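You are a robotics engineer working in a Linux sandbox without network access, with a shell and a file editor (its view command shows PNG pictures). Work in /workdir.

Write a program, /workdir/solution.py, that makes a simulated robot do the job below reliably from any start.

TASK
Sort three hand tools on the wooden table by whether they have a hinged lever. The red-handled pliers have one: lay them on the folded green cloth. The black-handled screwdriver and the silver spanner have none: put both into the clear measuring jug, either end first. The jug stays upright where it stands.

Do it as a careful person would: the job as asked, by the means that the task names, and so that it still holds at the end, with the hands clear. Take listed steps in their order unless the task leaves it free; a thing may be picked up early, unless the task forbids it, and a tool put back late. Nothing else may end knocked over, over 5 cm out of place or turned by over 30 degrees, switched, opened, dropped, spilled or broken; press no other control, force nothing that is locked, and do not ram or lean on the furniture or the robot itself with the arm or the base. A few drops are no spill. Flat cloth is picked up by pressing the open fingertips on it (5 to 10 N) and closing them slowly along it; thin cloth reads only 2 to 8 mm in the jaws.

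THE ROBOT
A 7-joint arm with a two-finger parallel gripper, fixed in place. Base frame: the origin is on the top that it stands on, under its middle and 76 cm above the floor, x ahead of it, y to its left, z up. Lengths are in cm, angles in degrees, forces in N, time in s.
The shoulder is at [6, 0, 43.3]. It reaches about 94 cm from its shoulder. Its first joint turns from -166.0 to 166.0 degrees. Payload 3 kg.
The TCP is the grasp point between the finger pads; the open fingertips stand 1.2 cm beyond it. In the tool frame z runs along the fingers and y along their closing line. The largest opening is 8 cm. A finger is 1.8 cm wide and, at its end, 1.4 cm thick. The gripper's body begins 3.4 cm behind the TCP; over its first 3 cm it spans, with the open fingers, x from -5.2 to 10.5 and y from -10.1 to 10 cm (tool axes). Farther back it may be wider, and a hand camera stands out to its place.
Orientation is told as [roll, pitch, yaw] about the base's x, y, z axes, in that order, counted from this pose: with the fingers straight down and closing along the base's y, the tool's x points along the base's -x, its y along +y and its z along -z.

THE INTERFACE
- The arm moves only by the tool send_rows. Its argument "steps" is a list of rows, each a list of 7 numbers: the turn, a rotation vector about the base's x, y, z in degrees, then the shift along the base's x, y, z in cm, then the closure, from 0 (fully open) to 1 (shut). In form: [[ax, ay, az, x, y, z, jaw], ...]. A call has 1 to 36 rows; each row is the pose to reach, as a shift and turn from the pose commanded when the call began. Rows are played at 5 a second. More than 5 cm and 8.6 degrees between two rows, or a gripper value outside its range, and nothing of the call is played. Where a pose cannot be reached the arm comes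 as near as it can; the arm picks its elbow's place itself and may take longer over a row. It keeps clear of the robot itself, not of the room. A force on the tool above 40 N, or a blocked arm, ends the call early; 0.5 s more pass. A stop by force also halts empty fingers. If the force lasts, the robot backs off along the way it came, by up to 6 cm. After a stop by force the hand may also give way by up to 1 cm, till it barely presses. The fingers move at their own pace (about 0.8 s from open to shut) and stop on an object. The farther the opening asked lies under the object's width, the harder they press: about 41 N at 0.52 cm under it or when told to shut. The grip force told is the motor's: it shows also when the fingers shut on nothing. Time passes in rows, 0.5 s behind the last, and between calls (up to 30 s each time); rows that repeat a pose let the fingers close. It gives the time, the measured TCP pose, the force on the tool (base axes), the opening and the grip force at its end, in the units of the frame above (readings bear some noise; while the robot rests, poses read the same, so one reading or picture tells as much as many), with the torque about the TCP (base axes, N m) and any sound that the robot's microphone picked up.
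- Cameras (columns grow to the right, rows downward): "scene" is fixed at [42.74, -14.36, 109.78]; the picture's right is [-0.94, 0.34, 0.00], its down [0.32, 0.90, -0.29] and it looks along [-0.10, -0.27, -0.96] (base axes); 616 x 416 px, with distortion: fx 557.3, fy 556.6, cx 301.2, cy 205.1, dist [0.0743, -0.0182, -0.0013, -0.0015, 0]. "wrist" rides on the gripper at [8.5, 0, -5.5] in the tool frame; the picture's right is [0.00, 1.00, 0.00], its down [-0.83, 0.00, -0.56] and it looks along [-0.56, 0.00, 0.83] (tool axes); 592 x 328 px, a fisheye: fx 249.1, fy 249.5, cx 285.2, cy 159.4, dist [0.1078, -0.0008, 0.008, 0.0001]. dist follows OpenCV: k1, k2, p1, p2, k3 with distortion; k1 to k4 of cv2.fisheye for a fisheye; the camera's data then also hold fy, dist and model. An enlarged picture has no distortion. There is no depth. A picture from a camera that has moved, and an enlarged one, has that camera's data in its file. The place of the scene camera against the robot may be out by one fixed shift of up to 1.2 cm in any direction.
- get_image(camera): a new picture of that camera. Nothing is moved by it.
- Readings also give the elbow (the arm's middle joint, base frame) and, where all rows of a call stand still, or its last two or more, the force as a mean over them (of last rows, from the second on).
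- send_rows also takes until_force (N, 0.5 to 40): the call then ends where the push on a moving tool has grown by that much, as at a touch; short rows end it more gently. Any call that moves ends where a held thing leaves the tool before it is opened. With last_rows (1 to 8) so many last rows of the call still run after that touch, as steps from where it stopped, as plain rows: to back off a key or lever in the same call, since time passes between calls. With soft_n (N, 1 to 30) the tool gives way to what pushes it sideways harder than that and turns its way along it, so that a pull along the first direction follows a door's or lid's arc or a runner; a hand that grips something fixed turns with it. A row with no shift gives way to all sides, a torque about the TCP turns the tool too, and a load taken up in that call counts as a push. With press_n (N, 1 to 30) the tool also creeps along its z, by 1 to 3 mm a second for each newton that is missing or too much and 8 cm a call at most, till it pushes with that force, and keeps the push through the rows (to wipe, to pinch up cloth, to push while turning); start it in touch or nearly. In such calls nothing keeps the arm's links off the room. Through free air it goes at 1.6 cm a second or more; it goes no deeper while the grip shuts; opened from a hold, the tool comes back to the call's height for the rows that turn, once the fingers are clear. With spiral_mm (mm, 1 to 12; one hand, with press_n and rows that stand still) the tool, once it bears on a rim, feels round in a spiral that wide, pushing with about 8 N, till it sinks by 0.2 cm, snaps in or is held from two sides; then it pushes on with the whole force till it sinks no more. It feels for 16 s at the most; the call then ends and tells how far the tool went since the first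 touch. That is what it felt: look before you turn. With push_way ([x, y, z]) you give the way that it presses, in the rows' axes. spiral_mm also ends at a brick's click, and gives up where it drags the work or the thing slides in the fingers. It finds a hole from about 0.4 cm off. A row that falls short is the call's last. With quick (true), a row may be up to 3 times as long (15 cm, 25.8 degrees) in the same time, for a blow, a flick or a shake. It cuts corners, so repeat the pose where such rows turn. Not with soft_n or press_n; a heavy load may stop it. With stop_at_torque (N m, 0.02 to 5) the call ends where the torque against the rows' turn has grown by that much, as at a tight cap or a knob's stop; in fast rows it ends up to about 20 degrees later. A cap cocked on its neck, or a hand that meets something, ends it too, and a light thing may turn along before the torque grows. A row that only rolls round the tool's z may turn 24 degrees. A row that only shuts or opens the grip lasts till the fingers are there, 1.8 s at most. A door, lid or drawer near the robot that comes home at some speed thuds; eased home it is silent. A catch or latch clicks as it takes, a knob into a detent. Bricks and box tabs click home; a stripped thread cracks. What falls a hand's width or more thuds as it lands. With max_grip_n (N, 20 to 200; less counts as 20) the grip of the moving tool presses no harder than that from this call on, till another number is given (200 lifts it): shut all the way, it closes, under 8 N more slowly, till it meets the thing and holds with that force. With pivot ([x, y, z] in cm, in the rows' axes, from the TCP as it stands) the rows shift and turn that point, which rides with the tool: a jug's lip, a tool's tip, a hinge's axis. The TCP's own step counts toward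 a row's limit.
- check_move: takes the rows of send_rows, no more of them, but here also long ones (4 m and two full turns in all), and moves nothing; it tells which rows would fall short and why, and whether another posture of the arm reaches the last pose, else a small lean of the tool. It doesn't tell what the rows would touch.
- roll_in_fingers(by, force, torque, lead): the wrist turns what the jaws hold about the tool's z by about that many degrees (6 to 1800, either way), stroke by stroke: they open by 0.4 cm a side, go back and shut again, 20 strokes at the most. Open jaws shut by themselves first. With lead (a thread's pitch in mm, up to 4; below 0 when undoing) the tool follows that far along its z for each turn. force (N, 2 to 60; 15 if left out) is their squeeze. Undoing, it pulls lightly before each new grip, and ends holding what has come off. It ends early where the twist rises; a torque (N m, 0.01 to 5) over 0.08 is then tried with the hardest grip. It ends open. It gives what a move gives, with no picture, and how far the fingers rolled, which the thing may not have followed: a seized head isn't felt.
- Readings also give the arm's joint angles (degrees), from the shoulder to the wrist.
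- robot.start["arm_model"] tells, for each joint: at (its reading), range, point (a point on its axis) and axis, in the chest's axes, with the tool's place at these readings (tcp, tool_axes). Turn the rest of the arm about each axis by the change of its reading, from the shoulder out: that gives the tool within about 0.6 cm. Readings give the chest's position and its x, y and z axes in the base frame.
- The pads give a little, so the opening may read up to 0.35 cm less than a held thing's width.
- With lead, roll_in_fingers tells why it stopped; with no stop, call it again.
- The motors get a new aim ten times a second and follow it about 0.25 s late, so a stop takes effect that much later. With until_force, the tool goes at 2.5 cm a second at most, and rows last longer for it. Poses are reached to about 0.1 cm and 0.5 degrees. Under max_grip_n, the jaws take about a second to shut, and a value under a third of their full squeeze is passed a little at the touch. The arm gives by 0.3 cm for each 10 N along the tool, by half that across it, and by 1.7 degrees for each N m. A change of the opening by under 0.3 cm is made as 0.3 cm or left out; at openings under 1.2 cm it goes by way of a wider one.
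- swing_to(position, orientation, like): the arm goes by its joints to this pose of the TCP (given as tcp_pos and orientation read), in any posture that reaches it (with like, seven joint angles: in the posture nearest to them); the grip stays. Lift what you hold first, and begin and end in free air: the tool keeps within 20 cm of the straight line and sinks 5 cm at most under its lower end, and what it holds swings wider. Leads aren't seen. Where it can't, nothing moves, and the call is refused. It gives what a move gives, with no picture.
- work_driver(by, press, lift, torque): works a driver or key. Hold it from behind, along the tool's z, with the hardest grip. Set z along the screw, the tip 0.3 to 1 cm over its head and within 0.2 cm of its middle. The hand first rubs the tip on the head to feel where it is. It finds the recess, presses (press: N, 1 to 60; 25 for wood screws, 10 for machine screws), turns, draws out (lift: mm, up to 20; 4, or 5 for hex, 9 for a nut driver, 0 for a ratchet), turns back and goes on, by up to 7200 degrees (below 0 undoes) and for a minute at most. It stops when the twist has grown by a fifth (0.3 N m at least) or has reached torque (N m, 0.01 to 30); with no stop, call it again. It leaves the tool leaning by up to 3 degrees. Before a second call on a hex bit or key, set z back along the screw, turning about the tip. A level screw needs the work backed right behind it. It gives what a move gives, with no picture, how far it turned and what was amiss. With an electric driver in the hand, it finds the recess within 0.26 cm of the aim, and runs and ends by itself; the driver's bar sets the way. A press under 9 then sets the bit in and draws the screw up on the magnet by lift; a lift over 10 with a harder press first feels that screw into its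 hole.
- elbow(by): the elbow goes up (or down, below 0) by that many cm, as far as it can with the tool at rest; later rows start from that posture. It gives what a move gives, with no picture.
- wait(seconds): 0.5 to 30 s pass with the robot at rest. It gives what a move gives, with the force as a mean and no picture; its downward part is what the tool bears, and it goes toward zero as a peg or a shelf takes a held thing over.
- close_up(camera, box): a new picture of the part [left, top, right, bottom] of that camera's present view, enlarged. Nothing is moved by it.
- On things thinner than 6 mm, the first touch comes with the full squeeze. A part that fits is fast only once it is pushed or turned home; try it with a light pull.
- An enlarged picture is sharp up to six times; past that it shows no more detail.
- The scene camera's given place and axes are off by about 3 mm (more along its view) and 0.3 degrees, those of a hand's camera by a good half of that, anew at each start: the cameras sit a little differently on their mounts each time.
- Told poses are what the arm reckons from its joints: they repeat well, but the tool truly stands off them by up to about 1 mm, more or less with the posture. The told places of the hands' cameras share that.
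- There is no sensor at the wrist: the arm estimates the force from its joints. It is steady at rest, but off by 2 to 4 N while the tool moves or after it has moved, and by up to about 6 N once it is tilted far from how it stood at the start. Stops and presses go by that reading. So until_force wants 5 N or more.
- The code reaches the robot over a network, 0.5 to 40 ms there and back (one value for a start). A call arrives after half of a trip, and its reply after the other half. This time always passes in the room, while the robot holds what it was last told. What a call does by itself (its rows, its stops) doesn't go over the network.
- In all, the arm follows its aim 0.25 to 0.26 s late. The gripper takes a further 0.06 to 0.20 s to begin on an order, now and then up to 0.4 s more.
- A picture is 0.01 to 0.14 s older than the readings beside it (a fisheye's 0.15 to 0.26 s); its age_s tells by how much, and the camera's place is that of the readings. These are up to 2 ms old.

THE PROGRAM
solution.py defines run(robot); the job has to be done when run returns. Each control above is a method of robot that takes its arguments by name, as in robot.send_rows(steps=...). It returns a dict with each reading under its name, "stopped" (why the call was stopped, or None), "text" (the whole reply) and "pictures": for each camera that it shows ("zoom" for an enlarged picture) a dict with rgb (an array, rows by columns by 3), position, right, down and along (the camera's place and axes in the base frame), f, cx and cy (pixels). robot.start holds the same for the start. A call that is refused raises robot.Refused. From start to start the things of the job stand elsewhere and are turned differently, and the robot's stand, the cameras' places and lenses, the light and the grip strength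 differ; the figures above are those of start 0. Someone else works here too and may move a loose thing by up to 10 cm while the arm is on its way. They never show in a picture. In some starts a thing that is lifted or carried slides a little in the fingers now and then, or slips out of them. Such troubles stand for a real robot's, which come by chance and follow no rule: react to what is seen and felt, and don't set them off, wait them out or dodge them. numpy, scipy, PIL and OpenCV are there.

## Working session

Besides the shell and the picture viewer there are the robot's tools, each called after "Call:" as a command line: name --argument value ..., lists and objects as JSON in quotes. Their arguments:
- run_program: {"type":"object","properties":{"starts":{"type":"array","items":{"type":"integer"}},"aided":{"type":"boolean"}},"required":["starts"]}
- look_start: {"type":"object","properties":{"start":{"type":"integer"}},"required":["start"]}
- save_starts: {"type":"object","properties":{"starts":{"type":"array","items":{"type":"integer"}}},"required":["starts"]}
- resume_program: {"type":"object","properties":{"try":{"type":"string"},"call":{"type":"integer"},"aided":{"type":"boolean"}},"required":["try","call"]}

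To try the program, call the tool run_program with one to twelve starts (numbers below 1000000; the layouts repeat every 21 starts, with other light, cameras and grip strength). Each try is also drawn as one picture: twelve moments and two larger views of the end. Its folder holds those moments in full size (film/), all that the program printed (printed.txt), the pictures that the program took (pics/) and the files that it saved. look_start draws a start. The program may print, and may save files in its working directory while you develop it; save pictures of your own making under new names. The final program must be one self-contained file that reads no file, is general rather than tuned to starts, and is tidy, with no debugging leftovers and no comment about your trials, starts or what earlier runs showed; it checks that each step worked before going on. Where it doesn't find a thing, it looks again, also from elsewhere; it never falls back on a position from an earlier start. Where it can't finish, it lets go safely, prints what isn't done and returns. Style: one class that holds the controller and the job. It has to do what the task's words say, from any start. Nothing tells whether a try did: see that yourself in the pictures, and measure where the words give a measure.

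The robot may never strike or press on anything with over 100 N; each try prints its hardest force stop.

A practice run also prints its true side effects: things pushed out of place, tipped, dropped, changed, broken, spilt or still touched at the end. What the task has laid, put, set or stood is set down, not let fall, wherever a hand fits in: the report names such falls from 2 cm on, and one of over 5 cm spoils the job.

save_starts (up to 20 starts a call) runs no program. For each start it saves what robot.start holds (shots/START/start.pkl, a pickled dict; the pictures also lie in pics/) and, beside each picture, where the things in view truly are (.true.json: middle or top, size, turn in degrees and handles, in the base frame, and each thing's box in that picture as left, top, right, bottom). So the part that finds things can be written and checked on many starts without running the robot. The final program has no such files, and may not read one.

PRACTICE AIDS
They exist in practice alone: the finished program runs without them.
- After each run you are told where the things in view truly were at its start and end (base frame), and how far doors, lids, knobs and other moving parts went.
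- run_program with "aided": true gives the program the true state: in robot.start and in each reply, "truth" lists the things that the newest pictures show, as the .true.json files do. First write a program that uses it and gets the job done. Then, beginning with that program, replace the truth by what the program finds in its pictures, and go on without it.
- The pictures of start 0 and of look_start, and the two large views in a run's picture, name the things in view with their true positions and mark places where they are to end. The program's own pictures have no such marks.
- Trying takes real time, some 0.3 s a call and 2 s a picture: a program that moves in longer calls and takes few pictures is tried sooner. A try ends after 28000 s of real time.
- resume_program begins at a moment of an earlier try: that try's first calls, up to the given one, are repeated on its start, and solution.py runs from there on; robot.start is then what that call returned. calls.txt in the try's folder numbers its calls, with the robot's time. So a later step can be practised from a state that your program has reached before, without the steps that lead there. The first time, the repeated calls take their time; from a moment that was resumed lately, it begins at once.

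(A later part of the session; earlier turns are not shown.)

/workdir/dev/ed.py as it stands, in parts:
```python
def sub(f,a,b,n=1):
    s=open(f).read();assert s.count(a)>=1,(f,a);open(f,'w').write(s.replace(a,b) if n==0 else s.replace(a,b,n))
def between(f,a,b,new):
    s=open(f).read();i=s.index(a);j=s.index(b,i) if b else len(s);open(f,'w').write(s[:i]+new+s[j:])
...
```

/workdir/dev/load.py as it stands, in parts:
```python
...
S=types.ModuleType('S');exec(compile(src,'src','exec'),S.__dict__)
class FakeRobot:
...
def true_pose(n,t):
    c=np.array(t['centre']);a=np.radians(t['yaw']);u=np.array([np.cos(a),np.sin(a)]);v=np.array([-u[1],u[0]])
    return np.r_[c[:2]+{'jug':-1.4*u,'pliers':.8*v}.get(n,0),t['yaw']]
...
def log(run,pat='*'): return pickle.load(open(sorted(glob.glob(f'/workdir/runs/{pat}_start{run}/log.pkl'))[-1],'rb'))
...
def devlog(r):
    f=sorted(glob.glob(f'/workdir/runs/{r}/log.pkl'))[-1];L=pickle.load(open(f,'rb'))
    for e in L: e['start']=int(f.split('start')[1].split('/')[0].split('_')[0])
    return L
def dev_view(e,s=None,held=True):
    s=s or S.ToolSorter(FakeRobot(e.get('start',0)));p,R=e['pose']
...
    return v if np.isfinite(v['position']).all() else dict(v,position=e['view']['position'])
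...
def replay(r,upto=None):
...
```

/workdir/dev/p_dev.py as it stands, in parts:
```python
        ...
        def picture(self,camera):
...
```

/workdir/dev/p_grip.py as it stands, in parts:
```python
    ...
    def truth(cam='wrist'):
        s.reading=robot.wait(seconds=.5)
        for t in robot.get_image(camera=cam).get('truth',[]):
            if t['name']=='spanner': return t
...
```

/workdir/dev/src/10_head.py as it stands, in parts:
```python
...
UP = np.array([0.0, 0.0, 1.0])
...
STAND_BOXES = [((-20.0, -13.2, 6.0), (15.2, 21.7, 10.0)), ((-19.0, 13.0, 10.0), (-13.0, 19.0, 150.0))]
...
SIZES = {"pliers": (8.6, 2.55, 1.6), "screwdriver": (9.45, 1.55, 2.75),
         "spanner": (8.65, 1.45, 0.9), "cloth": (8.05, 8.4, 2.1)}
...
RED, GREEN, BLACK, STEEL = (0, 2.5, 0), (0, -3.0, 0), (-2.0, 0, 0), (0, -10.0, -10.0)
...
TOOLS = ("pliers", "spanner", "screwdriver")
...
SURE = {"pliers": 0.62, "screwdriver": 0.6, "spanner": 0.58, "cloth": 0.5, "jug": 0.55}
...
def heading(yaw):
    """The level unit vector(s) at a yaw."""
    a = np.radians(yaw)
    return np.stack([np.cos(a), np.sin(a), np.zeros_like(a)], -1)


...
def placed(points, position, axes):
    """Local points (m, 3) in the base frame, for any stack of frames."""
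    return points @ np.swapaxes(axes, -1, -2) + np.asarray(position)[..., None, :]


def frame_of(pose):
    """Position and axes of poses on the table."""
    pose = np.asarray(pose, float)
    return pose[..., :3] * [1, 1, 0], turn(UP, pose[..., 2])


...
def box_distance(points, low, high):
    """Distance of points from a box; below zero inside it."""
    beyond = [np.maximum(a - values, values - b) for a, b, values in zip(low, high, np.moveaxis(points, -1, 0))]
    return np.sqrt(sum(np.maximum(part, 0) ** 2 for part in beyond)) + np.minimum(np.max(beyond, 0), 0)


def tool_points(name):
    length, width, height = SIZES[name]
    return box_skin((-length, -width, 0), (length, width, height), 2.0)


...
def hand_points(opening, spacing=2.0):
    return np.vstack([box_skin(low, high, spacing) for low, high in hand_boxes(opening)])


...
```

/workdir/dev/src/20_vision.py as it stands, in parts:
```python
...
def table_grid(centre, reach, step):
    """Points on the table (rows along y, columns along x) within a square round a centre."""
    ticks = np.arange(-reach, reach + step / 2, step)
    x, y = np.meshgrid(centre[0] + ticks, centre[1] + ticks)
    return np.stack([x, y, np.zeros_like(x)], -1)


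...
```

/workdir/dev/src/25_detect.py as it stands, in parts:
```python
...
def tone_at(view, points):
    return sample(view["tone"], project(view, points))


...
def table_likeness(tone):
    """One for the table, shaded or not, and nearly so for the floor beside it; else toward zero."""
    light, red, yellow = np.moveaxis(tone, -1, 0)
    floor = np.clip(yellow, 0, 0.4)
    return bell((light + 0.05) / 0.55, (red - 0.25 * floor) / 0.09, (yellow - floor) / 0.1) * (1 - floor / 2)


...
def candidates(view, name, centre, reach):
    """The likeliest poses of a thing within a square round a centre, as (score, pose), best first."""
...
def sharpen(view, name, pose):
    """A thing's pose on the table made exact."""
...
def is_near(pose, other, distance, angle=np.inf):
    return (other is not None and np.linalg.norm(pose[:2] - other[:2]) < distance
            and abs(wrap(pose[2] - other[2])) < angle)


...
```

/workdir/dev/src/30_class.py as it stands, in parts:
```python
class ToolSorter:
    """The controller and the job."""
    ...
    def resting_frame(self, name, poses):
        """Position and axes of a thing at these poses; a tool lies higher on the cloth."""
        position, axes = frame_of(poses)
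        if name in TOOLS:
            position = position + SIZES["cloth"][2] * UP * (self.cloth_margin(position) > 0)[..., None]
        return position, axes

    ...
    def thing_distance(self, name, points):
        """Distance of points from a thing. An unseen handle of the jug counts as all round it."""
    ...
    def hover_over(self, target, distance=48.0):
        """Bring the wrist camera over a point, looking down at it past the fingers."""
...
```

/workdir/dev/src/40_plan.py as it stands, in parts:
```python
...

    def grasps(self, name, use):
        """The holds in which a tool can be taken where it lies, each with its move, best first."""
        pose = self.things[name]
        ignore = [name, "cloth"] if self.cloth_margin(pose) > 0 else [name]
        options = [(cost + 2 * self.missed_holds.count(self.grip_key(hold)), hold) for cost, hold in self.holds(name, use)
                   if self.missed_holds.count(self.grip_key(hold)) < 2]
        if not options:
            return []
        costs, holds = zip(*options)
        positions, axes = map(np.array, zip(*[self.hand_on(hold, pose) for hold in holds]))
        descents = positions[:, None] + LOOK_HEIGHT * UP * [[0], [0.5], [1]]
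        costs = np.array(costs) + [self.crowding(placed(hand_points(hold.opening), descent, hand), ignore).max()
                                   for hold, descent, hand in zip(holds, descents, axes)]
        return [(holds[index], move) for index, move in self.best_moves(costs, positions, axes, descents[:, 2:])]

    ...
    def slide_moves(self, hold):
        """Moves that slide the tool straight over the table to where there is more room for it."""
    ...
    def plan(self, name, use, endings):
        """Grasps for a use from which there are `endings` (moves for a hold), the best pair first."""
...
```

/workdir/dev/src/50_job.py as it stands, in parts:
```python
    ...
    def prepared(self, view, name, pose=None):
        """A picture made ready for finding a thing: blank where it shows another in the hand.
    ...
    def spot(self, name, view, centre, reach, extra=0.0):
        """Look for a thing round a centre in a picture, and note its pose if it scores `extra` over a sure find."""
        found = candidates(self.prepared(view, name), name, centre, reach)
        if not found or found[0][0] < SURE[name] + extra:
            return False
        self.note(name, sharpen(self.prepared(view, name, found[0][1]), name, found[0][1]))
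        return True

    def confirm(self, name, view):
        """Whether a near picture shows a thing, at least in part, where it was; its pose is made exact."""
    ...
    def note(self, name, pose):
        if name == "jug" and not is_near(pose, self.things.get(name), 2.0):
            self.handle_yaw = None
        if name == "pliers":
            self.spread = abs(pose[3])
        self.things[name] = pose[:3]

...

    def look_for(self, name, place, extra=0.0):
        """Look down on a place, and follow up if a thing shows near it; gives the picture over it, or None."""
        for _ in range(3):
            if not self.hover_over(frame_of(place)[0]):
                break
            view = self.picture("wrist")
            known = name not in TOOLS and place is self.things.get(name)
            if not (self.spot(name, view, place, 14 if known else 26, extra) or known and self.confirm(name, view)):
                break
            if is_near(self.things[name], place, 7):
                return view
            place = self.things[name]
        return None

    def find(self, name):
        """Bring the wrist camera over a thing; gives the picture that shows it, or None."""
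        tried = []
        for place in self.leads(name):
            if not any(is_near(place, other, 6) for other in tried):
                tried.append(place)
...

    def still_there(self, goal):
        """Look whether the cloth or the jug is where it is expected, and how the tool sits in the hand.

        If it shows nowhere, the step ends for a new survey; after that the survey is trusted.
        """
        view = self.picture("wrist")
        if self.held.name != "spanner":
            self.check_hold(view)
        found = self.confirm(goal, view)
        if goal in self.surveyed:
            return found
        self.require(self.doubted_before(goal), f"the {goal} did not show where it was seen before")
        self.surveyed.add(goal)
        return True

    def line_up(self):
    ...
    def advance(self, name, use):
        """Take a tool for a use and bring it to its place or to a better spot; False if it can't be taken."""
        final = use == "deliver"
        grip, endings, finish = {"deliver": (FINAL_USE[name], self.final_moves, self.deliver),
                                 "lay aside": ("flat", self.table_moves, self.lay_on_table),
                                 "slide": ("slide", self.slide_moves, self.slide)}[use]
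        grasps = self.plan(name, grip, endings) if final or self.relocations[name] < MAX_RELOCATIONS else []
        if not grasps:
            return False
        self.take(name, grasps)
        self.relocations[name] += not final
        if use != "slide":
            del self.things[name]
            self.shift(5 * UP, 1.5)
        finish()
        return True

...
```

```bash
cd /workdir; ls runs | tail -12; cat dev/lg.sh; dev/lg.sh 029_start112 150
```

```text
027_start6
028_start0
029_start105
029_start107
029_start108
029_start109
029_start112
029_start114
029_start118
029_start120
029_start121
029_start125
#!/bin/bash
# condensed log
grep -v "straighten\|survey .* True\|inhand\|plan .*-> 0\|  open [1-9]" /workdir/runs/$1/dev.txt | sed 's/Starting this step afresh/AFRESH/; s/ q \[.*//; s/  */ /g' | cut -c1-${2:-150}
 19 spot jug #2 True 0.79 [-0.41 -0.34 0. ]
 25 survey jug -> (True, np.int64(256), -104.0)
 36 spot cloth #5 True 0.67 [ 0.42 0.32 -0. ]
 52 spot screwdriver #8 True 0.87 [-0.1 0.32 0.14]
 68 spot spanner #11 False 0.44 [1.28 0.61 0.62]
 77 park -> False
 87 spot spanner #14 True 0.75 [ 0.26 -0.54 -0.17]
 96 spot spanner #15 False 0.5 [ 0.26 -0.54 -0.17]
 106 spot spanner #16 True 0.72 [ 0.85 -0.45 -0.01]
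 115 spot spanner #17 False 0.5 [ 0.85 -0.45 -0.01]
 125 spot spanner #18 False 0.57 [ 0.85 -0.45 -0.01]
 134 spot spanner #19 False 0.4 [ 0.85 -0.45 -0.01]
 142 spot spanner #20 False 0.47 [ 0.85 -0.45 -0.01]
 150 spot spanner #21 True 0.84 [-0.28 0.05 1.14]
 157 spot spanner #22 False 0.55 [-0.28 0.05 1.14]
 165 spot spanner #23 True 0.51 [ 0.16 -0.28 0.37]
 179 spot pliers #26 True 0.92 [ 0.02 -0.23 0.62]
 186 plan spanner upright -> (6, 0.7)
 198 confirm spanner #29 True 0.77 0.75 [-0.03 0.06 0.31]
 206 open 0.0 gap 0.0 [47.2 37.8 1.5] tilt 37
 210 PRINT AFRESH: the fingers did not get the spanner.
 210 TRUTH moved spanner [42.3, 43.7, 0.4] 130.0 -> [33.3, 47.1, 0.4] 135.0
 210 SCAN moved spanner #30 [ 42. 44. 490.] [ 33. 47. 134. 0.]
 223 spot spanner #31 True 0.85 [-0.08 -0.31 -0.48]
 230 spot spanner #32 True 0.72 [ 0.04 -0.34 0.29]
 237 plan pliers flat -> (6, 0.5)
 248 confirm pliers #35 True 0.93 0.94 [ 0.33 -0.16 0.46]
 255 open 0.0 gap 4.81 [41.3 53.7 1.5] tilt 18
 267 check_hold -> (array([0.3, 0. , 0.2]), 4)
 267 confirm cloth #36 True 0.54 0.03 [-0.21 -0.55 -4.7 ]
 274 lower -> 0.06
 274 release pliers [25.2 34.1 95.3] z 3.6
 287 spot cloth #40 True 0.68 [-0.1 0. -2.61]
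 287 spot pliers #40 True 0.94 [ 0.12 -0.21 0.41]
 287 in_place pliers -> True
 287 plan spanner upright -> (4, 1.6)
 300 confirm spanner #41 True 0.83 0.77 [-0.07 0.14 -0.99]
 307 open 0.0 gap 1.84 [38.5 41.5 1.5] tilt 31
 321 open 0.0 gap 0.0 [57.8 58.6 28.3] tilt 14
 321 release spanner [ 53.6 57.3 -163.2] z 28.3
 321 PRINT AFRESH: the spanner slipped out of the fingers.
 334 spot jug #43 True 0.77 [-0.37 -0.41 0. ]
 334 spot spanner #43 True 0.63 [-0.92 -0.8 -0.53]
 340 leaning spanner #43 0.09 top [66.2 59.5 16. ] true [58.4, 55.2, 0.4]
 340 in_place spanner -> False
 348 spot spanner #46 True 0.83 [ 0.22 -0.61 -1.23]
 354 plan spanner flat -> (6, 0.6)
 368 confirm spanner #49 True 0.82 0.59 [-0.22 -0.08 -1.45]
 375 open 0.0 gap 1.27 [58.3 55.3 1.5] tilt 18
 394 FOLLOW short stopped in row 10: the force on the tool changed by as much [40.4 49.9 1.8] goal [40.3 49.8 1.5] F [2.6, -0.7, 4.4] ['lay_on_table',
 396 lower -> 0.58
 396 release spanner [ 40.1 50. -30.2] z 2.0
 400 TRUTH moved jug [69.0, 62.6, 7.3] -103.0 -> [69.4, 62.6, 7.3] -98.0
 410 spot spanner #51 True 0.79 [0.15 0.26 0.05]
 417 plan spanner upright -> (6, 0.2)
 429 confirm spanner #54 True 0.63 0.62 [-0.01 0.07 -0.33]
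 436 open 0.0 gap 1.84 [33.8 53.7 1.5] tilt 37
 453 confirm jug #55 True 0.55 0.52 [-0.01 0.03 0. ]
 464 lower -> 0.03
 464 release spanner [70.1 64.1 -8.7] z 16.6
 483 spot jug #59 True 0.77 [-0.34 -0.34 0. ]
 489 leaning spanner #59 0.21 top [71.2 59.2 15.3] true [70.7, 61.2, 8.6]
 489 in_place spanner -> True
 489 plan screwdriver flat -> (4, 0.4)
 500 confirm screwdriver #62 True 0.75 0.39 [-0.41 0.16 -0.24]
 507 open 0.0 gap 3.08 [16.1 72.9 1.5] tilt 18
 521 FOLLOW short stopped in row 10: the force on the tool changed by as much [31.6 57. 1.6] goal [31.5 57. 1.5] F [2.4, -1.0, 2.2] ['lay_on_table', '
 522 lower -> 0.32
 522 release screwdriver [ 35. 55. -29.8] z 1.8
 536 spot screwdriver #64 False 0.59 [-0.36 -0.1 -0.84]
 544 park -> False
 554 spot screwdriver #67 True 0.8 [ 0.39 0.4 -0.24]
 563 spot screwdriver #68 True 0.63 [0.15 0.19 0.15]
 569 plan screwdriver upright -> (12, 0.3)
 581 confirm screwdriver #71 True 0.83 0.84 [-0.22 0.18 0.48]
 588 open 0.0 gap 3.1 [28.6 58.8 1.6] tilt 37
 604 check_hold -> same
 604 confirm jug #72 True 0.42 0.31 [0. 0.23 0. ]
 615 lower -> 0.14
 615 release screwdriver [ 68.9 64.3 -20.1] z 17.4
 621 TRUTH moved spanner [70.7, 61.2, 8.6] 105.0 -> [71.4, 62.0, 8.5] 127.0
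 634 spot jug #76 True 0.7 [0. 0.23 0. ]
 640 leaning spanner #76 0.21 top [73. 60.2 15.8] true [71.4, 62.0, 8.5]
 640 leaning screwdriver #76 0.88 top [70.7 58.8 17.4] true [69.1, 63.5, 8.5]
 640 in_place screwdriver -> True
 642 end ['pliers', 'screwdriver', 'spanner']
```

```bash
cd /workdir; dev/lg.sh 029_start125 150; echo ------; dev/lg.sh 029_start120 150
```

```text
 16 spot jug #2 True 0.83 [-0.02 -0.26 0. ]
 22 survey jug -> (True, np.int64(12), 13.0)
 35 spot cloth #5 True 0.78 [-0.23 0.14 1.88]
 52 spot screwdriver #8 True 0.87 [-0.29 0.04 0.12]
 68 spot spanner #11 True 0.88 [-0.05 -0.32 0.58]
 87 spot pliers #14 True 0.92 [ 0.14 -0.07 -0.4 ]
 93 plan spanner flat -> (6, 0.3)
 105 confirm spanner #17 True 0.38 0.39 [-0.06 -0.14 -0.45]
 112 open 0.0 gap 1.27 [65. 2.9 1.3] tilt 0
 126 lower -> 0.06
 126 release spanner [ 65. -15. -120.] z 1.3
 140 spot spanner #19 True 0.86 [ 0.09 -0.28 0.02]
 146 plan spanner upright -> (6, 0.1)
 157 confirm spanner #22 True 0.84 0.83 [ 0.01 -0.17 -0.65]
 164 open 0.0 gap 1.81 [68.9 -8.5 1.5] tilt 37
 177 confirm jug #23 True 0.57 0.53 [-0.11 -0.45 0. ]
 189 lower -> 0.09
 189 release spanner [ 69.5 24.6 -54.8] z 16.7
 205 spot jug #27 True 0.79 [ 0. -0.25 0. ]
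 212 leaning spanner #27 0.25 top [68.2 29.2 16. ] true [69.3, 26.7, 8.5]
 212 in_place spanner -> True
 212 plan screwdriver flat -> (4, 1.7)
 222 confirm screwdriver #30 True 0.86 0.33 [-0.01 0.01 -0.19]
 229 open 0.0 gap 3.05 [ 38.1 -28.5 1.6] tilt 35
 248 lower -> 0.05
 248 release screwdriver [ 60. -25. -90.] z 1.6
 264 spot screwdriver #32 True 0.89 [-0.09 -0.22 -0.27]
 270 plan screwdriver upright -> (12, 0.5)
 283 confirm screwdriver #35 True 0.91 0.9 [ 0.05 -0.08 -0.82]
 290 open 0.0 gap 3.04 [ 60. -17.5 1.6] tilt 37
 304 check_hold -> same
 304 confirm jug #36 True 0.43 0.34 [ 0.24 -0.4 0. ]
 316 lower -> 0.04
 316 release screwdriver [ 72.1 24.5 -54.7] z 17.4
 331 TRUTH moved spanner [69.3, 26.7, 8.5] -69.0 -> [68.7, 26.4, 8.5] -55.0
 331 spot jug #40 True 0.74 [-0.05 -0.07 0. ]
 338 leaning screwdriver #40 0.92 top [68.5 28.8 17.5] true [71.3, 25.3, 8.7]
 338 leaning spanner #40 0.21 top [66.8 28.6 15.8] true [68.7, 26.4, 8.5]
 338 in_place screwdriver -> True
 338 plan pliers slide -> (2, 3.2)
 349 confirm pliers #43 True 0.87 0.91 [0.41 0.01 0.37]
 356 open 0.0 gap 0.0 [ 87.1 -18.6 1.6] tilt 28
 364 release pliers [ 70.5 -20.7 -92.6] z 1.6
 366 open 0.0 gap 0.0 [ 70.6 -14.2 1.6] tilt 28
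 368 slide -> None
 368 TRUTH moved pliers [86.1, -24.6, 0.8] -93.0 -> [80.1, -22.4, 0.8] -49.0
 378 spot pliers #45 True 0.89 [ 0.58 0.71 -12.67]
 386 spot pliers #46 True 0.9 [ 0.6 0.72 -13. ]
 393 plan pliers flat -> (4, 1.2)
 406 confirm pliers #49 True 0.87 0.82 [ 0.54 0.74 -12.98]
 414 open 0.0 gap 4.77 [ 81.9 -22.3 1.5] tilt 18
 426 check_hold -> same
 426 confirm cloth #50 False 0.0 0 [ 0.29 -0.46 -0.87]
 426 PRINT AFRESH: the cloth did not show where it was seen before.
 441 lower -> 0.08
 441 release pliers [ 65. -25. 60.] z 1.5
 455 spot cloth #52 True 0.81 [ 0.13 0.13 -0.5 ]
 473 spot pliers #55 True 0.91 [-0.09 0.16 -0.73]
 479 plan pliers flat -> (6, 0.5)
 490 confirm pliers #58 True 0.88 0.86 [ 0.22 0.05 -0.06]
 498 open 0.0 gap 4.75 [ 65.5 -24.3 1.5] tilt 18
 512 check_hold -> same
 512 confirm cloth #59 False 0.0 0 [ 0.23 -0.35 -0.87]
 519 lower -> 0.1
 519 release pliers [ 66.9 -51.8 -43.9] z 3.6
 536 spot cloth #63 True 0.69 [ 0.15 0.04 -0.57]
 536 spot pliers #63 True 0.92 [-0.03 -0.04 -0.3 ]
 536 in_place pliers -> True
 538 end ['pliers', 'screwdriver', 'spanner']
------
 20 spot jug #2 True 0.66 [-0.06 0.46 0. ]
 26 survey jug -> (True, np.int64(48), 49.0)
 39 spot cloth #5 True 0.61 [ 0.05 0.04 -0.76]
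 58 spot screwdriver #8 True 0.84 [-0.12 -0.02 -0.2 ]
 75 spot spanner #11 True 0.86 [ 0.28 -0.08 -1.3 ]
 91 spot pliers #14 True 0.92 [ 0.15 -0.15 0.49]
 97 plan pliers flat -> (6, 0.8)
 108 confirm pliers #17 True 0.92 0.92 [ 0.12 -0.05 0.36]
 113 FOLLOW short stopped in row 7: the force on the tool changed by as much a [33.5 48. 2.6] goal [33.5 48. 1.6] F [-0.6, 1.7, 0.4] ['<genexpr>', 'ad
 119 PRINT AFRESH: the fingers did not get the pliers.
 119 TRUTH moved pliers [34.5, 47.7, 0.8] 118.0 -> [29.1, 40.9, 0.8] 86.0
 127 spot pliers #19 True 0.91 [ 0.2 -0.13 1.01]
 135 spot pliers #20 True 0.92 [ 0.17 -0.09 0.85]
 141 plan pliers flat -> (8, 1.3)
 151 confirm pliers #23 True 0.9 0.85 [ 0.1 -0.02 0.62]
 158 open 0.0 gap 5.12 [28.3 39.9 1.6] tilt 35
 173 check_hold -> same
 173 confirm cloth #24 True 0.47 0.22 [-0.19 -0.02 -0.31]
 183 lower -> 0.09
 183 release pliers [18.9 14.1 -5.3] z 3.7
 199 spot cloth #28 True 0.6 [ 0.11 -0.04 -1.06]
 199 spot pliers #28 True 0.68 [ 0.09 0.11 -0.38]
 199 in_place pliers -> True
 199 plan spanner upright -> (4, 1.8)
 214 confirm spanner #29 True 0.69 0.69 [ 0.02 -0.07 -0.42]
 221 open 0.0 gap 1.81 [56.9 45.3 1.5] tilt 31
 238 confirm jug #30 True 0.49 0.43 [-0.32 -0.03 0. ]
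 250 lower -> 0.04
 250 release spanner [ 57.2 70.9 -81.3] z 16.7
 266 spot jug #34 True 0.61 [0.14 0.36 0. ]
 273 leaning spanner #34 0.26 top [58. 76. 16.] true [57.7, 72.9, 8.6]
 273 in_place spanner -> True
 273 plan screwdriver slide -> (20, 1.1)
 286 confirm screwdriver #37 True 0.74 0.74 [ 0.5 0.01 -0.65]
 293 open 0.0 gap 0.5 [24.8 75.8 1.5] tilt 18
 301 release screwdriver [ 29.2 67.4 -56.6] z 1.5
 306 slide -> None
 306 TRUTH moved screwdriver [20.4, 82.5, 1.4] -56.0 -> [28.9, 67.8, 1.4] -57.0
 315 spot screwdriver #39 True 0.89 [-0.03 0.09 0.12]
 321 plan screwdriver flat -> (6, 0.0)
 331 confirm screwdriver #42 True 0.87 0.76 [-0.2 0.04 -0.11]
 338 open 0.0 gap 3.04 [26.7 71.3 1.3] tilt 0
 351 FOLLOW short stopped in row 11: the force on the tool changed by as much [33. 58.5 1.4] goal [33. 58.5 1.3] F [-0.3, 1.6, 1.7] ['lay_on_table', '
 353 lower -> 0.26
 353 release screwdriver [ 35. 55. -60.1] z 1.6
 366 spot screwdriver #44 True 0.9 [0.06 0.11 0.67]
 372 plan screwdriver upright -> (10, 0.2)
 383 confirm screwdriver #47 True 0.91 0.91 [0.05 0.01 0.23]
 390 open 0.0 gap 3.04 [31.4 61.5 1.6] tilt 37
 402 check_hold -> same
 402 confirm jug #48 False 0.36 0.36 [0.14 0.36 0. ]
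 402 PRINT AFRESH: the jug did not show where it was seen before.
 414 lower -> 0.04
 414 release screwdriver [ 40. 45. -90.] z 1.6
 430 spot jug #50 True 0.59 [-0.17 0.09 0. ]
 436 survey jug -> (True, np.int64(48), 49.0)
 447 spot screwdriver #53 True 0.91 [-0.05 0.02 0. ]
 453 plan screwdriver upright -> (12, 0.2)
 464 confirm screwdriver #56 True 0.87 0.88 [-0.09 -0.05 0. ]
 471 open 0.0 gap 3.05 [40.1 52.6 1.6] tilt 37
 483 check_hold -> same
 483 confirm jug #57 True 0.48 0.34 [0.35 0.13 0. ]
 495 lower -> 0.13
 495 release screwdriver [55. 71.8 54.3] z 17.4
 511 spot jug #61 True 0.56 [ 0.12 -0.14 0. ]
 518 leaning spanner #61 0.32 top [58.4 75.6 15.8] true [58.0, 72.9, 8.6]
 518 leaning screwdriver #61 0.92 top [62. 67.5 16.2] true [57.5, 69.6, 8.5]
 518 in_place screwdriver -> True
 520 end ['pliers', 'screwdriver', 'spanner']
```

```bash
cd /workdir; cat dev/t_show.py; python3 dev/t_show.py 029_start125:50,59 029_start112:11,15,23,49
```

```text
from load import *
ims=[]
for a in sys.argv[1:]:
    r,ids=a.split(':');L=devlog(r)
    for k in map(int,ids.split(',')):
        e=L[k];im=e['view']['rgb'].copy();s=S.ToolSorter(FakeRobot(e["start"]));v=s.prepared(dev_view(e,s),'jug')
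        m=np.isnan(v['tone'][...,0]).astype(np.uint8);cv2.drawContours(im,cv2.findContours(m,cv2.RETR_LIST,cv2.CHAIN_APPROX_NONE)[0],-1,(255,0,255),1)
        if e['held']:
            p,R=e['pose'];h=e['held'];draw(im,e['view'],h[0],p+R@h[1],R@h[2],(0,255,0))
        for n,q in e['things'].items():
            if n!='jug': draw(im,e['view'],n,*S.frame_of(q),(255,255,0))
            else:
                for r_,z in((5,0),(5.95,14.5)):
                    for p in S.project(e['view'],q*[1,1,0]+r_*S.heading(np.arange(0,360,6))+z*S.UP): cv2.circle(im,(int(p[0]),int(p[1])),0,(255,255,0),-1)
        cv2.putText(im,f'{r} #{k}',(4,14),0,.5,(255,255,0));ims.append(im)
tile(ims,min(3,len(ims)))
```

View /workdir/dev/v.png

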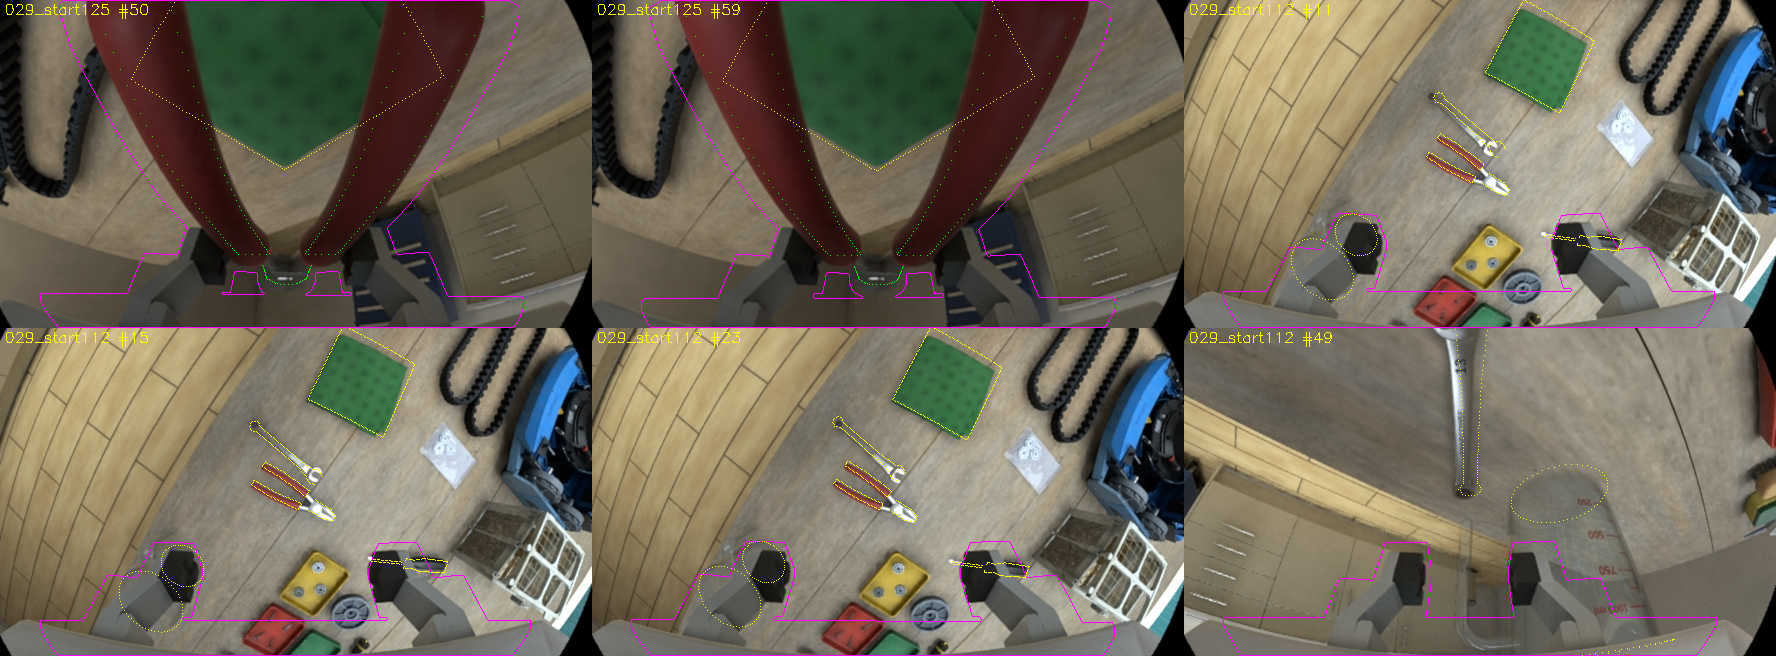

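```bash
cd /workdir; cat dev/load.py; grep -n "" runs/029_start112/calls.txt | awk -F: '{print}' | sed -n '1,3p' | cut -c1-300; awk '$0 ~ /./' runs/029_start112/calls.txt | grep -n -E " (36[0-9]|37[0-9]|38[0-9]|39[0-9])\.[0-9]" | cut -c1-220 | head -40; sed -n '/^  354/,/^  410/p' runs/029_start112/dev.txt | cut -c1-250
```

```text
import glob,types,sys
from common import *
src=''.join(open(f).read() for f in sorted(glob.glob('/workdir/dev/src/*.py')))
S=types.ModuleType('S');exec(compile(src,'src','exec'),S.__dict__)
class FakeRobot:
    class Refused(Exception): pass
    def __init__(s,i): s.start=start(i%21 if i>=40 else i)
def true_pose(n,t):
    c=np.array(t['centre']);a=np.radians(t['yaw']);u=np.array([np.cos(a),np.sin(a)]);v=np.array([-u[1],u[0]])
    return np.r_[c[:2]+{'jug':-1.4*u,'pliers':.8*v}.get(n,0),t['yaw']]
def dev_wrist(s,v,gap=8):
    A=np.c_[v['right'],v['down'],v['along']];B=np.c_[[0,1,0],[-.827,0,-.562],[-.562,0,.827]];R=Ro.from_matrix(A@B.T).as_matrix();p=v['position']-R@[8.5,0,-5.5]
    s.reading=dict(s.reading,tcp_pos=p,orientation=Ro.from_matrix(R@DOWN).as_euler('xyz',degrees=True),finger_gap=gap)
    return s.develop(v,'wrist')
def log(run,pat='*'): return pickle.load(open(sorted(glob.glob(f'/workdir/runs/{pat}_start{run}/log.pkl'))[-1],'rb'))
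def true_sorter(i):
    s=S.ToolSorter(FakeRobot(i));s.things={k:true_pose(k,t) for k,t in truth(i).items()};occ=np.zeros(S.GRID_SHAPE,bool)
    cells=np.moveaxis(np.indices(S.GRID_SHAPE),0,-1)+S.GRID_LOW;seen={}
    for j in (i%21,i%21+21):
      for c in('scene','wrist'):
        if j<40:
          for t in json.load(open(f'/workdir/shots/{j}/pics/000_{c}.true.json'))['things']:
            if t['name'] not in NAMES and 'size' in t and 'foot_top_z' in t and t['foot_top_z'][0]>-2: seen[t['name'],round(t['centre'][0]/5),round(t['centre'][1]/5)]=t
    for t in seen.values():
        o,R=S.frame_of([*t['centre'][:2],t.get('yaw',0)]);l=(cells[:,:,0]-o)@R
        m=(abs(l[...,0])<t['size'][0]/2)&(abs(l[...,1])<t['size'][1]/2);h=t['foot_top_z'][1]
        if 'cleaner' in t['name']: h=15
        occ[m,:int(h+1)]=True
    s.handle_yaw=s.things["jug"][2];s.seen=seen
    s.clutter_distance=S.ndimage.distance_transform_edt(~occ).astype(np.float32)-.5
    v=s.develop(s.robot.start['pictures']['scene'],'scene');w=S.wooden(v['tone'])&(cv2.blur(np.nan_to_num(v['tone'][...,2]),(5,5))<.12)
    s.bare_table=S.sample(w.astype(np.float32),S.project(v,cells[:,:,0]))>.5
    return s
def devlog(r):
    f=sorted(glob.glob(f'/workdir/runs/{r}/log.pkl'))[-1];L=pickle.load(open(f,'rb'))
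    for e in L: e['start']=int(f.split('start')[1].split('/')[0].split('_')[0])
    return L
def dev_view(e,s=None,held=True):
    s=s or S.ToolSorter(FakeRobot(e.get('start',0)));p,R=e['pose']
    s.reading=dict(s.reading,tcp_pos=p,orientation=Ro.from_matrix(R@DOWN).as_euler('xyz',degrees=True),finger_gap=e['gap']);s.reading['joint angles']=e.get('q',s.joints);s.held=S.Hold(*e['held']) if e['held'] else None
    s.camera_errors=[0.]*(3 if e.get('cal') else 1 if s.held else 0);v=s.develop(e['view'],e['camera'])
    return v if np.isfinite(v['position']).all() else dict(v,position=e['view']['position'])
def draw(im,view,name,pos,axes,col):
    for look,h,c in S.OUTLINES[name]:
        for p in S.project(view,S.placed(S.outline(c,h,.3)[0],pos,axes)): cv2.circle(im,(int(round(p[0])),int(round(p[1]))),0,col,-1)
def replay(r,upto=None):
    L=devlog(r)[:upto];s=S.ToolSorter(FakeRobot(int(r.split('start')[1])))
    for i,e in enumerate(L):
        if i>=2 and all('stereo_pictures' in x['stack'] and 'survey' in x['stack'] for x in L[i-1:i+1]):
            s.things=dict(e['things']);s.handle_yaw=e['handle'];vs=[dev_view(x,s) for x in L[i-2:i+1]]
            v=vs[0];c=v['position']+48*(S.turn([0,-1,0],0)@np.zeros(3));p,R=L[i-2]['pose'];c=v['position']+48*R@(S.turn([0,-1,0],26.)@S.UP)
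            n=min(s.things,key=lambda n:np.linalg.norm(s.things[n][:2]-c[:2]));s.map_clutter(vs,s.things[n])
    e=L[-1];s.things=dict(e['things']);s.handle_yaw=e['handle'];s.position,s.axes=e['pose'];s.reading['joint angles']=e['q'];s.held=None
    return s,L
def hmap(s,c,reach=30,K=9):
    occ=s.seen_blocked&~s.seen_free;h=(occ*np.arange(1,49)).max(2);i,j=(np.round(c[:2])-S.GRID_LOW[:2]).astype(int)
    h=np.pad(h,reach)[i:i+2*reach,j:j+2*reach].T[::-1];im=cv2.applyColorMap(np.uint8(np.clip(h*12,0,255)),cv2.COLORMAP_JET)[...,::-1].copy();im[h==0]=255
    im=cv2.resize(im,None,fx=K,fy=K,interpolation=cv2.INTER_NEAREST)
    px=lambda p:(int((p[0]-round(c[0])+reach+.5)*K),int((round(c[1])-p[1]+reach-.5)*K))
    for n,q in s.things.items():
        if n=='jug': cv2.circle(im,px(q),int(5.95*K),(0,0,0),1)
        else:
            for p in S.placed(S.tool_points(n),*S.frame_of(q)): cv2.circle(im,px(p),1,(0,0,0),-1)
    return im,px
1:1 1.7 s send_rows
2:2 1.8 s get_image
3:3 5.1 s get_image
288:288 364.0 s send_rows
289:289 364.1 s check_move
290:290 367.0 s send_rows
291:291 368.0 s wait
292:292 368.0 s get_image
293:293 370.1 s send_rows
294:294 372.8 s send_rows
295:295 375.1 s send_rows
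296:296 377.2 s send_rows
297:297 377.6 s check_move
298:298 381.3 s send_rows
299:299 381.3 s check_move
300:300 388.7 s send_rows
301:301 388.7 s check_move
302:302 390.8 s send_rows
303:303 394.0 s send_rows
304:304 395.5 s send_rows
305:305 397.9 s send_rows
306:306 399.8 s send_rows
307:307 399.8 s get_image
  354 survey spanner -> True
  354 plan spanner upright -> 0
  354 plan spanner flat -> (6, 0.6)
  368   confirm spanner #49 True 0.82 0.59 [-0.22 -0.08 -1.45]
  375   open 0.0  gap 1.27 [58.3 55.3  1.5] tilt 18 q [ 61.  76. -18.  65.   4.  31.  59.]
  394   FOLLOW short stopped in row 10: the force on the tool changed by as much  [40.4 49.9  1.8] goal [40.3 49.8  1.5] F [2.6, -0.7, 4.4] ['lay_on_table', 'lower']
  396 lower -> 0.58
  396   release spanner [ 40.1  50.  -30.2] z 2.0
  398   open 3.8  gap 3.76 [40.4 49.9  2. ] tilt 18 q [ 24.  61.  28. 103. -16.  27. -96.]
  400   TRUTH moved jug [69.0, 62.6, 7.3] -103.0 -> [69.4, 62.6, 7.3] -98.0
  404 straighten_arm -> [ 20.  18.  38. 105. -12.  61. -86.]
  410   spot spanner #51 True 0.79 [0.15 0.26 0.05]
```

```bash
cd /workdir/dev; cat > t_touch.py <<'E'
from load import *
s,L=replay('029_start112',50)
e=L[49];print(e['things'],e['handle'],e['T']['jug'],e['pose'])
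p,R=e['pose']
for nm,pose,hy in (('believed',e['things']['jug'],e['handle']),('true',true_pose('jug',e['T']['jug']),e['T']['jug']['yaw'])):
    s.things['jug']=pose;s.handle_yaw=hy
    for z in (11.5,8,5,1.5):
        q=np.array([58.3,55.3,z])
        pts=S.placed(S.hand_points(3.8,0.5),q,R);d=s.thing_distance('jug',pts);k=d.argmin()
        print(nm,z,d.min().round(2),'tool pt',S.hand_points(3.8,0.5)[k].round(1),'world',pts[k].round(1))
E
python3 t_touch.py; ls ../runs/029_start112 ../runs/029_start112/film
```

```text
{'screwdriver': array([ 20.70630856,  71.16622557, 341.98625   ]), 'cloth': array([25.55846081, 33.67973048, 52.39125   ]), 'jug': array([68.88996081, 64.22423048,  0.        ]), 'pliers': array([25.40439075, 34.07262499, 95.4125    ]), 'spanner': array([ 58.20881868,  55.81963722, 175.77125   ])} 256 {'name': 'measuring jug', 'centre': [69.0, 62.6, 7.3], 'size': [17.3, 12.0, 14.5], 'yaw': -103.0, 'tilt': 0, 'foot_top_z': [0.0, 14.5], 'handles': [[67.1, 54.8, 8.0]]} (array([57.89, 55.81, 11.56]), array([[-0.94981005,  0.07028861,  0.30482843],
       [ 0.06641719,  0.99752531, -0.02306527],
       [-0.3056953 , -0.00166178, -0.95212794]]))
believed 11.5 3.15 tool pt [-2.1  9.7 -3.4] world [59.9 64.9 15.4]
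believed 8 3.03 tool pt [-2.1  9.7 -3.4] world [59.9 64.9 11.9]
believed 5 3.03 tool pt [-2.1  9.7 -3.4] world [59.9 64.9  8.9]
believed 1.5 3.03 tool pt [-2.1  9.7 -3.4] world [59.9 64.9  5.4]
true 11.5 3.58 tool pt [-2.1  9.2 -3.4] world [59.9 64.4 15.4]
true 8 3.47 tool pt [-2.1  9.2 -3.4] world [59.9 64.4 11.9]
true 5 3.47 tool pt [-2.1  9.2 -3.4] world [59.9 64.4  8.9]
true 1.5 3.47 tool pt [-2.1  9.2 -3.4] world [59.9 64.4  5.4]
../runs/029_start112:
calls.txt
dev.txt
film
film.png
log.pkl
pics
printed.txt
solution.py

../runs/029_start112/film:
00_0s.png
01_44s.png
02_77s.png
03_122s.png
04_172s.png
05_263s.png
06_321s.png
07_449s.png
08_470s.png
09_536s.png
10_604s.png
11_642s.png
```

```bash
cd /workdir/dev; cat ed.py; cp -r src src_v3; cat > /tmp/e.py <<'E'
import sys; sys.path.insert(0,'/workdir/dev')
from ed import *
sub(J,'''        """Look for a thing round a centre in a picture, and note its pose if it scores `extra` over a sure find."""
        found = candidates(self.prepared(view, name), name, centre, reach)
        if not found or found[0][0] < SURE[name] + extra:
            return False
        self.note(name, sharpen(self.prepared(view, name, found[0][1]), name, found[0][1]))
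        return True
''','''        """Look for a thing round a centre and note its pose; gives its score, or 0 unless that is `extra` over sure."""
        found = candidates(self.prepared(view, name), name, centre, reach)
        if not found or found[0][0] < SURE[name] + extra:
            return 0.0
        score, pose = found[0]
        self.note(name, sharpen(self.prepared(view, name, pose), name, pose))
        return score
''')
sub(J,'''        for _ in range(3):
            if not self.hover_over(frame_of(place)[0]):
                break
            view = self.picture("wrist")
            known = name not in TOOLS and place is self.things.get(name)
            if not (self.spot(name, view, place, 14 if known else 26, extra) or known and self.confirm(name, view)):
                break
            if is_near(self.things[name], place, 7):
                return view
            place = self.things[name]
        return None
''','''        known = name not in TOOLS and place is self.things.get(name)
        for _ in range(3):
            if not self.hover_over(frame_of(place)[0]):
                break
            view = self.picture("wrist")
            score = self.spot(name, view, place, 14 if known else 26, extra)
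            if not (score or known and self.confirm(name, view)):
                break
            if is_near(self.things[name], place, 7):
                return view
            place, known = self.things[name], name not in TOOLS or score > SURE[name] + 0.12
        return None
''')
sub(J,'''        found = self.confirm(goal, view)
        if goal in self.surveyed:
            return found
''','''        found = self.confirm(goal, view)
        if goal in self.surveyed:
            return found
        if goal == "cloth" and self.cloth_shows_between_handles(view):
            self.surveyed.add(goal)
            return True
''')
sub(J,'''    def still_there(self, goal):''','''    def cloth_shows_between_handles(self, view):
        """Whether all is green that the held pliers leave in view of the cloth's place; they may hide its edges."""
        points = placed(table_grid((0, 0), 7, 1.0) + SIZES["cloth"][2] * UP, *frame_of(self.things["cloth"]))
        green = tone_at(self.prepared(view, "cloth"), points) @ GREEN
        return np.count_nonzero(green > 0.5) > max(25, 0.95 * np.isfinite(green).sum())

    def still_there(self, goal):''')
sub(J,'''        final = use == "deliver"
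''','''        if use != "slide" and self.overhung(name) and self.advance(name, "slide"):
            return True
        final = use == "deliver"
''')
sub(P,'''    def grasps(self, name, use):''','''    def overhung(self, name):
        """Whether a tool that is lifted straight up would meet the jug or the robot's stand."""
        raised = placed(tool_points(name), *self.resting_frame(name, self.things[name])) + 5 * UP
        return (box_distance(raised, *STAND_BOXES[0]).min() < 0.3
                or "jug" in self.things and self.thing_distance("jug", raised).min() < 0.0)

    def grasps(self, name, use):''')
E
python3 /tmp/e.py; cat > t_oh.py <<'E'
from load import *
import glob
for i in range(21):
    s=S.ToolSorter(FakeRobot(i));s.things={k:true_pose(k,t) for k,t in truth(i).items()}
    if len(s.things)<5: print(i,'missing',s.things.keys());continue
    s.handle_yaw=s.things['jug'][2];a=[n for n in S.TOOLS if s.overhung(n)];s.handle_yaw=None;b=[n for n in S.TOOLS if s.overhung(n)]
    if a or b: print(i,a,b)
s,L=replay('029_start112',50);print('112',s.overhung('spanner'))
g=s.plan('spanner','slide',s.slide_moves);print(len(g),[ (round(m.cost,1),m.position.round(1)) for h,m in g[:3]]);print([(round(m.cost,1),m.position.round(1)) for m in s.slide_moves(g[0][0])[:4]])
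for f in sorted(glob.glob('/workdir/runs/02[59]_*/log.pkl')):
    r=f.split('/')[-2];L=devlog(r)
    for k,e in enumerate(L):
        if 'still_there' in e['stack'] and e['held'] and e['held'][0]=='pliers':
            s=S.ToolSorter(FakeRobot(e['start']));s.things=dict(e['things'])
            for x in L[:k]:
                if x['camera']=='wrist' and not x['held'] and 'look_for' in x['stack']: dev_view(x,s)
            v=dev_view(e,s);res=[s.cloth_shows_between_handles(v)];c=s.things['cloth'].copy()
            for d in (3,5,8):
                n=0
                for a in range(0,360,45):
                    s.things['cloth']=c+d*S.heading(a);n+=s.cloth_shows_between_handles(v)
                res.append(n)
            print(r,k,res)
E
python3 t_oh.py 2>&1 | tail -50
```

```text
def sub(f,a,b,n=1):
    s=open(f).read();assert s.count(a)>=1,(f,a);open(f,'w').write(s.replace(a,b) if n==0 else s.replace(a,b,n))
def between(f,a,b,new):
    s=open(f).read();i=s.index(a);j=s.index(b,i) if b else len(s);open(f,'w').write(s[:i]+new+s[j:])
H,V,D,C,P,J=['/workdir/dev/src/'+f for f in('10_head.py','20_vision.py','25_detect.py','30_class.py','40_plan.py','50_job.py')]
13 [] ['spanner']
112 True
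6 [(np.float64(0.1), array([54.2, 56.1,  1.3])), (np.float64(0.4), array([51. , 56.4,  1.3])), (np.float64(0.4), array([51. , 56.4,  1.3]))]
[(np.float64(0.8), array([43. , 49.6,  1.3])), (np.float64(0.9), array([41.7, 52.7,  1.3])), (np.float64(1.0), array([37.8, 51.7,  1.3])), (np.float64(1.1), array([39.5, 47.6,  1.3]))]
025_start1 23 [np.False_, np.int64(0), np.int64(0), np.int64(0)]
025_start10 18 [np.False_, np.int64(0), np.int64(0), np.int64(0)]
025_start12 18 [np.False_, np.int64(0), np.int64(0), np.int64(0)]
025_start17 18 [np.False_, np.int64(0), np.int64(0), np.int64(0)]
025_start18 18 [np.False_, np.int64(0), np.int64(0), np.int64(0)]
025_start32 28 [np.False_, np.int64(0), np.int64(0), np.int64(0)]
025_start35 18 [np.False_, np.int64(0), np.int64(0), np.int64(0)]
025_start36 18 [np.False_, np.int64(0), np.int64(0), np.int64(0)]
025_start40 18 [np.False_, np.int64(0), np.int64(0), np.int64(0)]
025_start5 35 [np.False_, np.int64(0), np.int64(0), np.int64(0)]
025_start6 29 [np.False_, np.int64(0), np.int64(0), np.int64(0)]
025_start8 18 [np.True_, np.int64(0), np.int64(0), np.int64(0)]
029_start105 18 [np.True_, np.int64(0), np.int64(0), np.int64(0)]
029_start107 18 [np.False_, np.int64(0), np.int64(0), np.int64(0)]
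029_start108 18 [np.False_, np.int64(0), np.int64(0), np.int64(0)]
029_start109 18 [np.False_, np.int64(0), np.int64(0), np.int64(0)]
029_start112 36 [np.False_, np.int64(0), np.int64(0), np.int64(0)]
029_start114 23 [np.False_, np.int64(0), np.int64(0), np.int64(0)]
029_start118 18 [np.False_, np.int64(0), np.int64(0), np.int64(0)]
029_start120 24 [np.False_, np.int64(0), np.int64(0), np.int64(0)]
029_start121 28 [np.False_, np.int64(0), np.int64(0), np.int64(0)]
029_start125 50 [np.False_, np.int64(0), np.int64(0), np.int64(0)]
029_start125 59 [np.False_, np.int64(0), np.int64(0), np.int64(0)]
```

```bash
cd /workdir/dev; cat > t_oh2.py <<'E'
from load import *
import glob
for f in sorted(glob.glob('/workdir/runs/02[59]_*/log.pkl')):
    r=f.split('/')[-2];L=devlog(r)
    for k,e in enumerate(L):
        if 'still_there' in e['stack'] and e['held'] and e['held'][0]=='pliers':
            s=S.ToolSorter(FakeRobot(e['start']));s.things=dict(e['things'])
            for x in L[:k]:
                if x['camera']=='wrist' and not x['held'] and 'look_for' in x['stack']: dev_view(x,s)
            v=dev_view(e,s)
            points = S.placed(S.table_grid((0, 0), 7, 1.0) + 2.1 * S.UP, *S.frame_of(s.things["cloth"]))
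            g=S.tone_at(s.prepared(v,'cloth'),points)@S.GREEN;g=g[np.isfinite(g)]
            print(r,k,len(g),np.quantile(g,[0,.05,.1,.25,.5,.9]).round(2) if len(g) else '')
E
python3 t_oh2.py 2>&1 | tail -50
```

```text
025_start1 23 71 [-0.15 -0.03  0.02  0.72  1.51  1.7 ]
025_start10 18 80 [0.05 0.08 0.17 0.78 1.95 2.14]
025_start12 18 103 [-0.06  0.14  0.74  1.74  1.85  2.01]
025_start17 18 39 [-0.39 -0.36 -0.34  1.35  1.53  1.65]
025_start18 18 95 [0.05 0.35 0.44 1.76 1.9  2.13]
025_start32 28 105 [-0.05  0.18  0.37  1.73  1.84  1.99]
025_start35 18 95 [-0.04  0.05  0.28  1.28  1.92  2.06]
025_start36 18 47 [-0.01  0.42  0.44  1.22  1.92  2.04]
025_start40 18 75 [-0.18  0.24  0.32  1.69  1.92  2.04]
025_start5 35 95 [0.05 0.47 1.59 1.78 1.86 2.03]
025_start6 29 132 [-0.24  0.01  0.23  1.46  1.55  1.68]
025_start8 18 28 [0.65 0.69 0.69 1.63 1.94 2.07]
029_start105 18 37 [0.07 0.8  0.97 1.75 1.81 1.95]
029_start107 18 108 [-0.05  0.23  0.9   1.78  1.91  2.08]
029_start108 18 97 [0.02 0.3  1.42 1.81 1.88 1.99]
029_start109 18 34 [-0.04  0.19  0.55  1.74  1.83  2.01]
029_start112 36 28 [0.01 0.03 0.04 0.07 1.79 1.95]
029_start114 23 107 [-0.01  0.06  0.17  1.68  1.79  1.97]
029_start118 18 76 [0.06 0.37 0.44 1.78 1.97 2.08]
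029_start120 24 64 [-0.03  0.4   0.41  0.52  1.8   2.07]
029_start121 28 53 [-2.31 -2.2  -2.16  0.01  1.75  1.91]
029_start125 50 0 
029_start125 59 0 
```

```bash
cd /workdir/dev; cat > /tmp/e.py <<'E'
import sys; sys.path.insert(0,'/workdir/dev')
from ed import *
between(J,'    def cloth_shows_between_handles','    def still_there','''    def cloth_shows_between_handles(self, view):
        """Whether the cloth's place shows green and no table past the held pliers, which may hide its edges."""
        tone = tone_at(view, placed(table_grid((0, 0), 6, 1.0) + SIZES["cloth"][2] * UP, *frame_of(self.things["cloth"])))
        return np.count_nonzero(tone @ GREEN > 1.0) > 20 + 10 * np.count_nonzero(table_likeness(tone) > 0.5)

''')
E
python3 /tmp/e.py; python3 t_oh.py 2>&1 | tail -23 | sed 's/np\.[a-z0-9]*(\([0-9]*\))/\1/g'
```

```text
025_start1 23 [np.False_, 0, 0, 0]
025_start10 18 [np.True_, 2, 1, 1]
025_start12 18 [np.True_, 0, 0, 0]
025_start17 18 [np.True_, 4, 1, 0]
025_start18 18 [np.True_, 0, 0, 0]
025_start32 28 [np.True_, 0, 0, 0]
025_start35 18 [np.True_, 3, 1, 1]
025_start36 18 [np.True_, 2, 1, 0]
025_start40 18 [np.True_, 2, 2, 0]
025_start5 35 [np.True_, 0, 0, 0]
025_start6 29 [np.False_, 0, 0, 0]
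025_start8 18 [np.True_, 2, 1, 0]
029_start105 18 [np.True_, 0, 0, 0]
029_start107 18 [np.True_, 0, 0, 0]
029_start108 18 [np.True_, 1, 0, 0]
029_start109 18 [np.True_, 0, 0, 0]
029_start112 36 [np.True_, 0, 0, 0]
029_start114 23 [np.True_, 0, 0, 0]
029_start118 18 [np.True_, 3, 1, 1]
029_start120 24 [np.True_, 1, 0, 0]
029_start121 28 [np.True_, 1, 1, 0]
029_start125 50 [np.True_, 4, 3, 1]
029_start125 59 [np.True_, 4, 3, 1]
```

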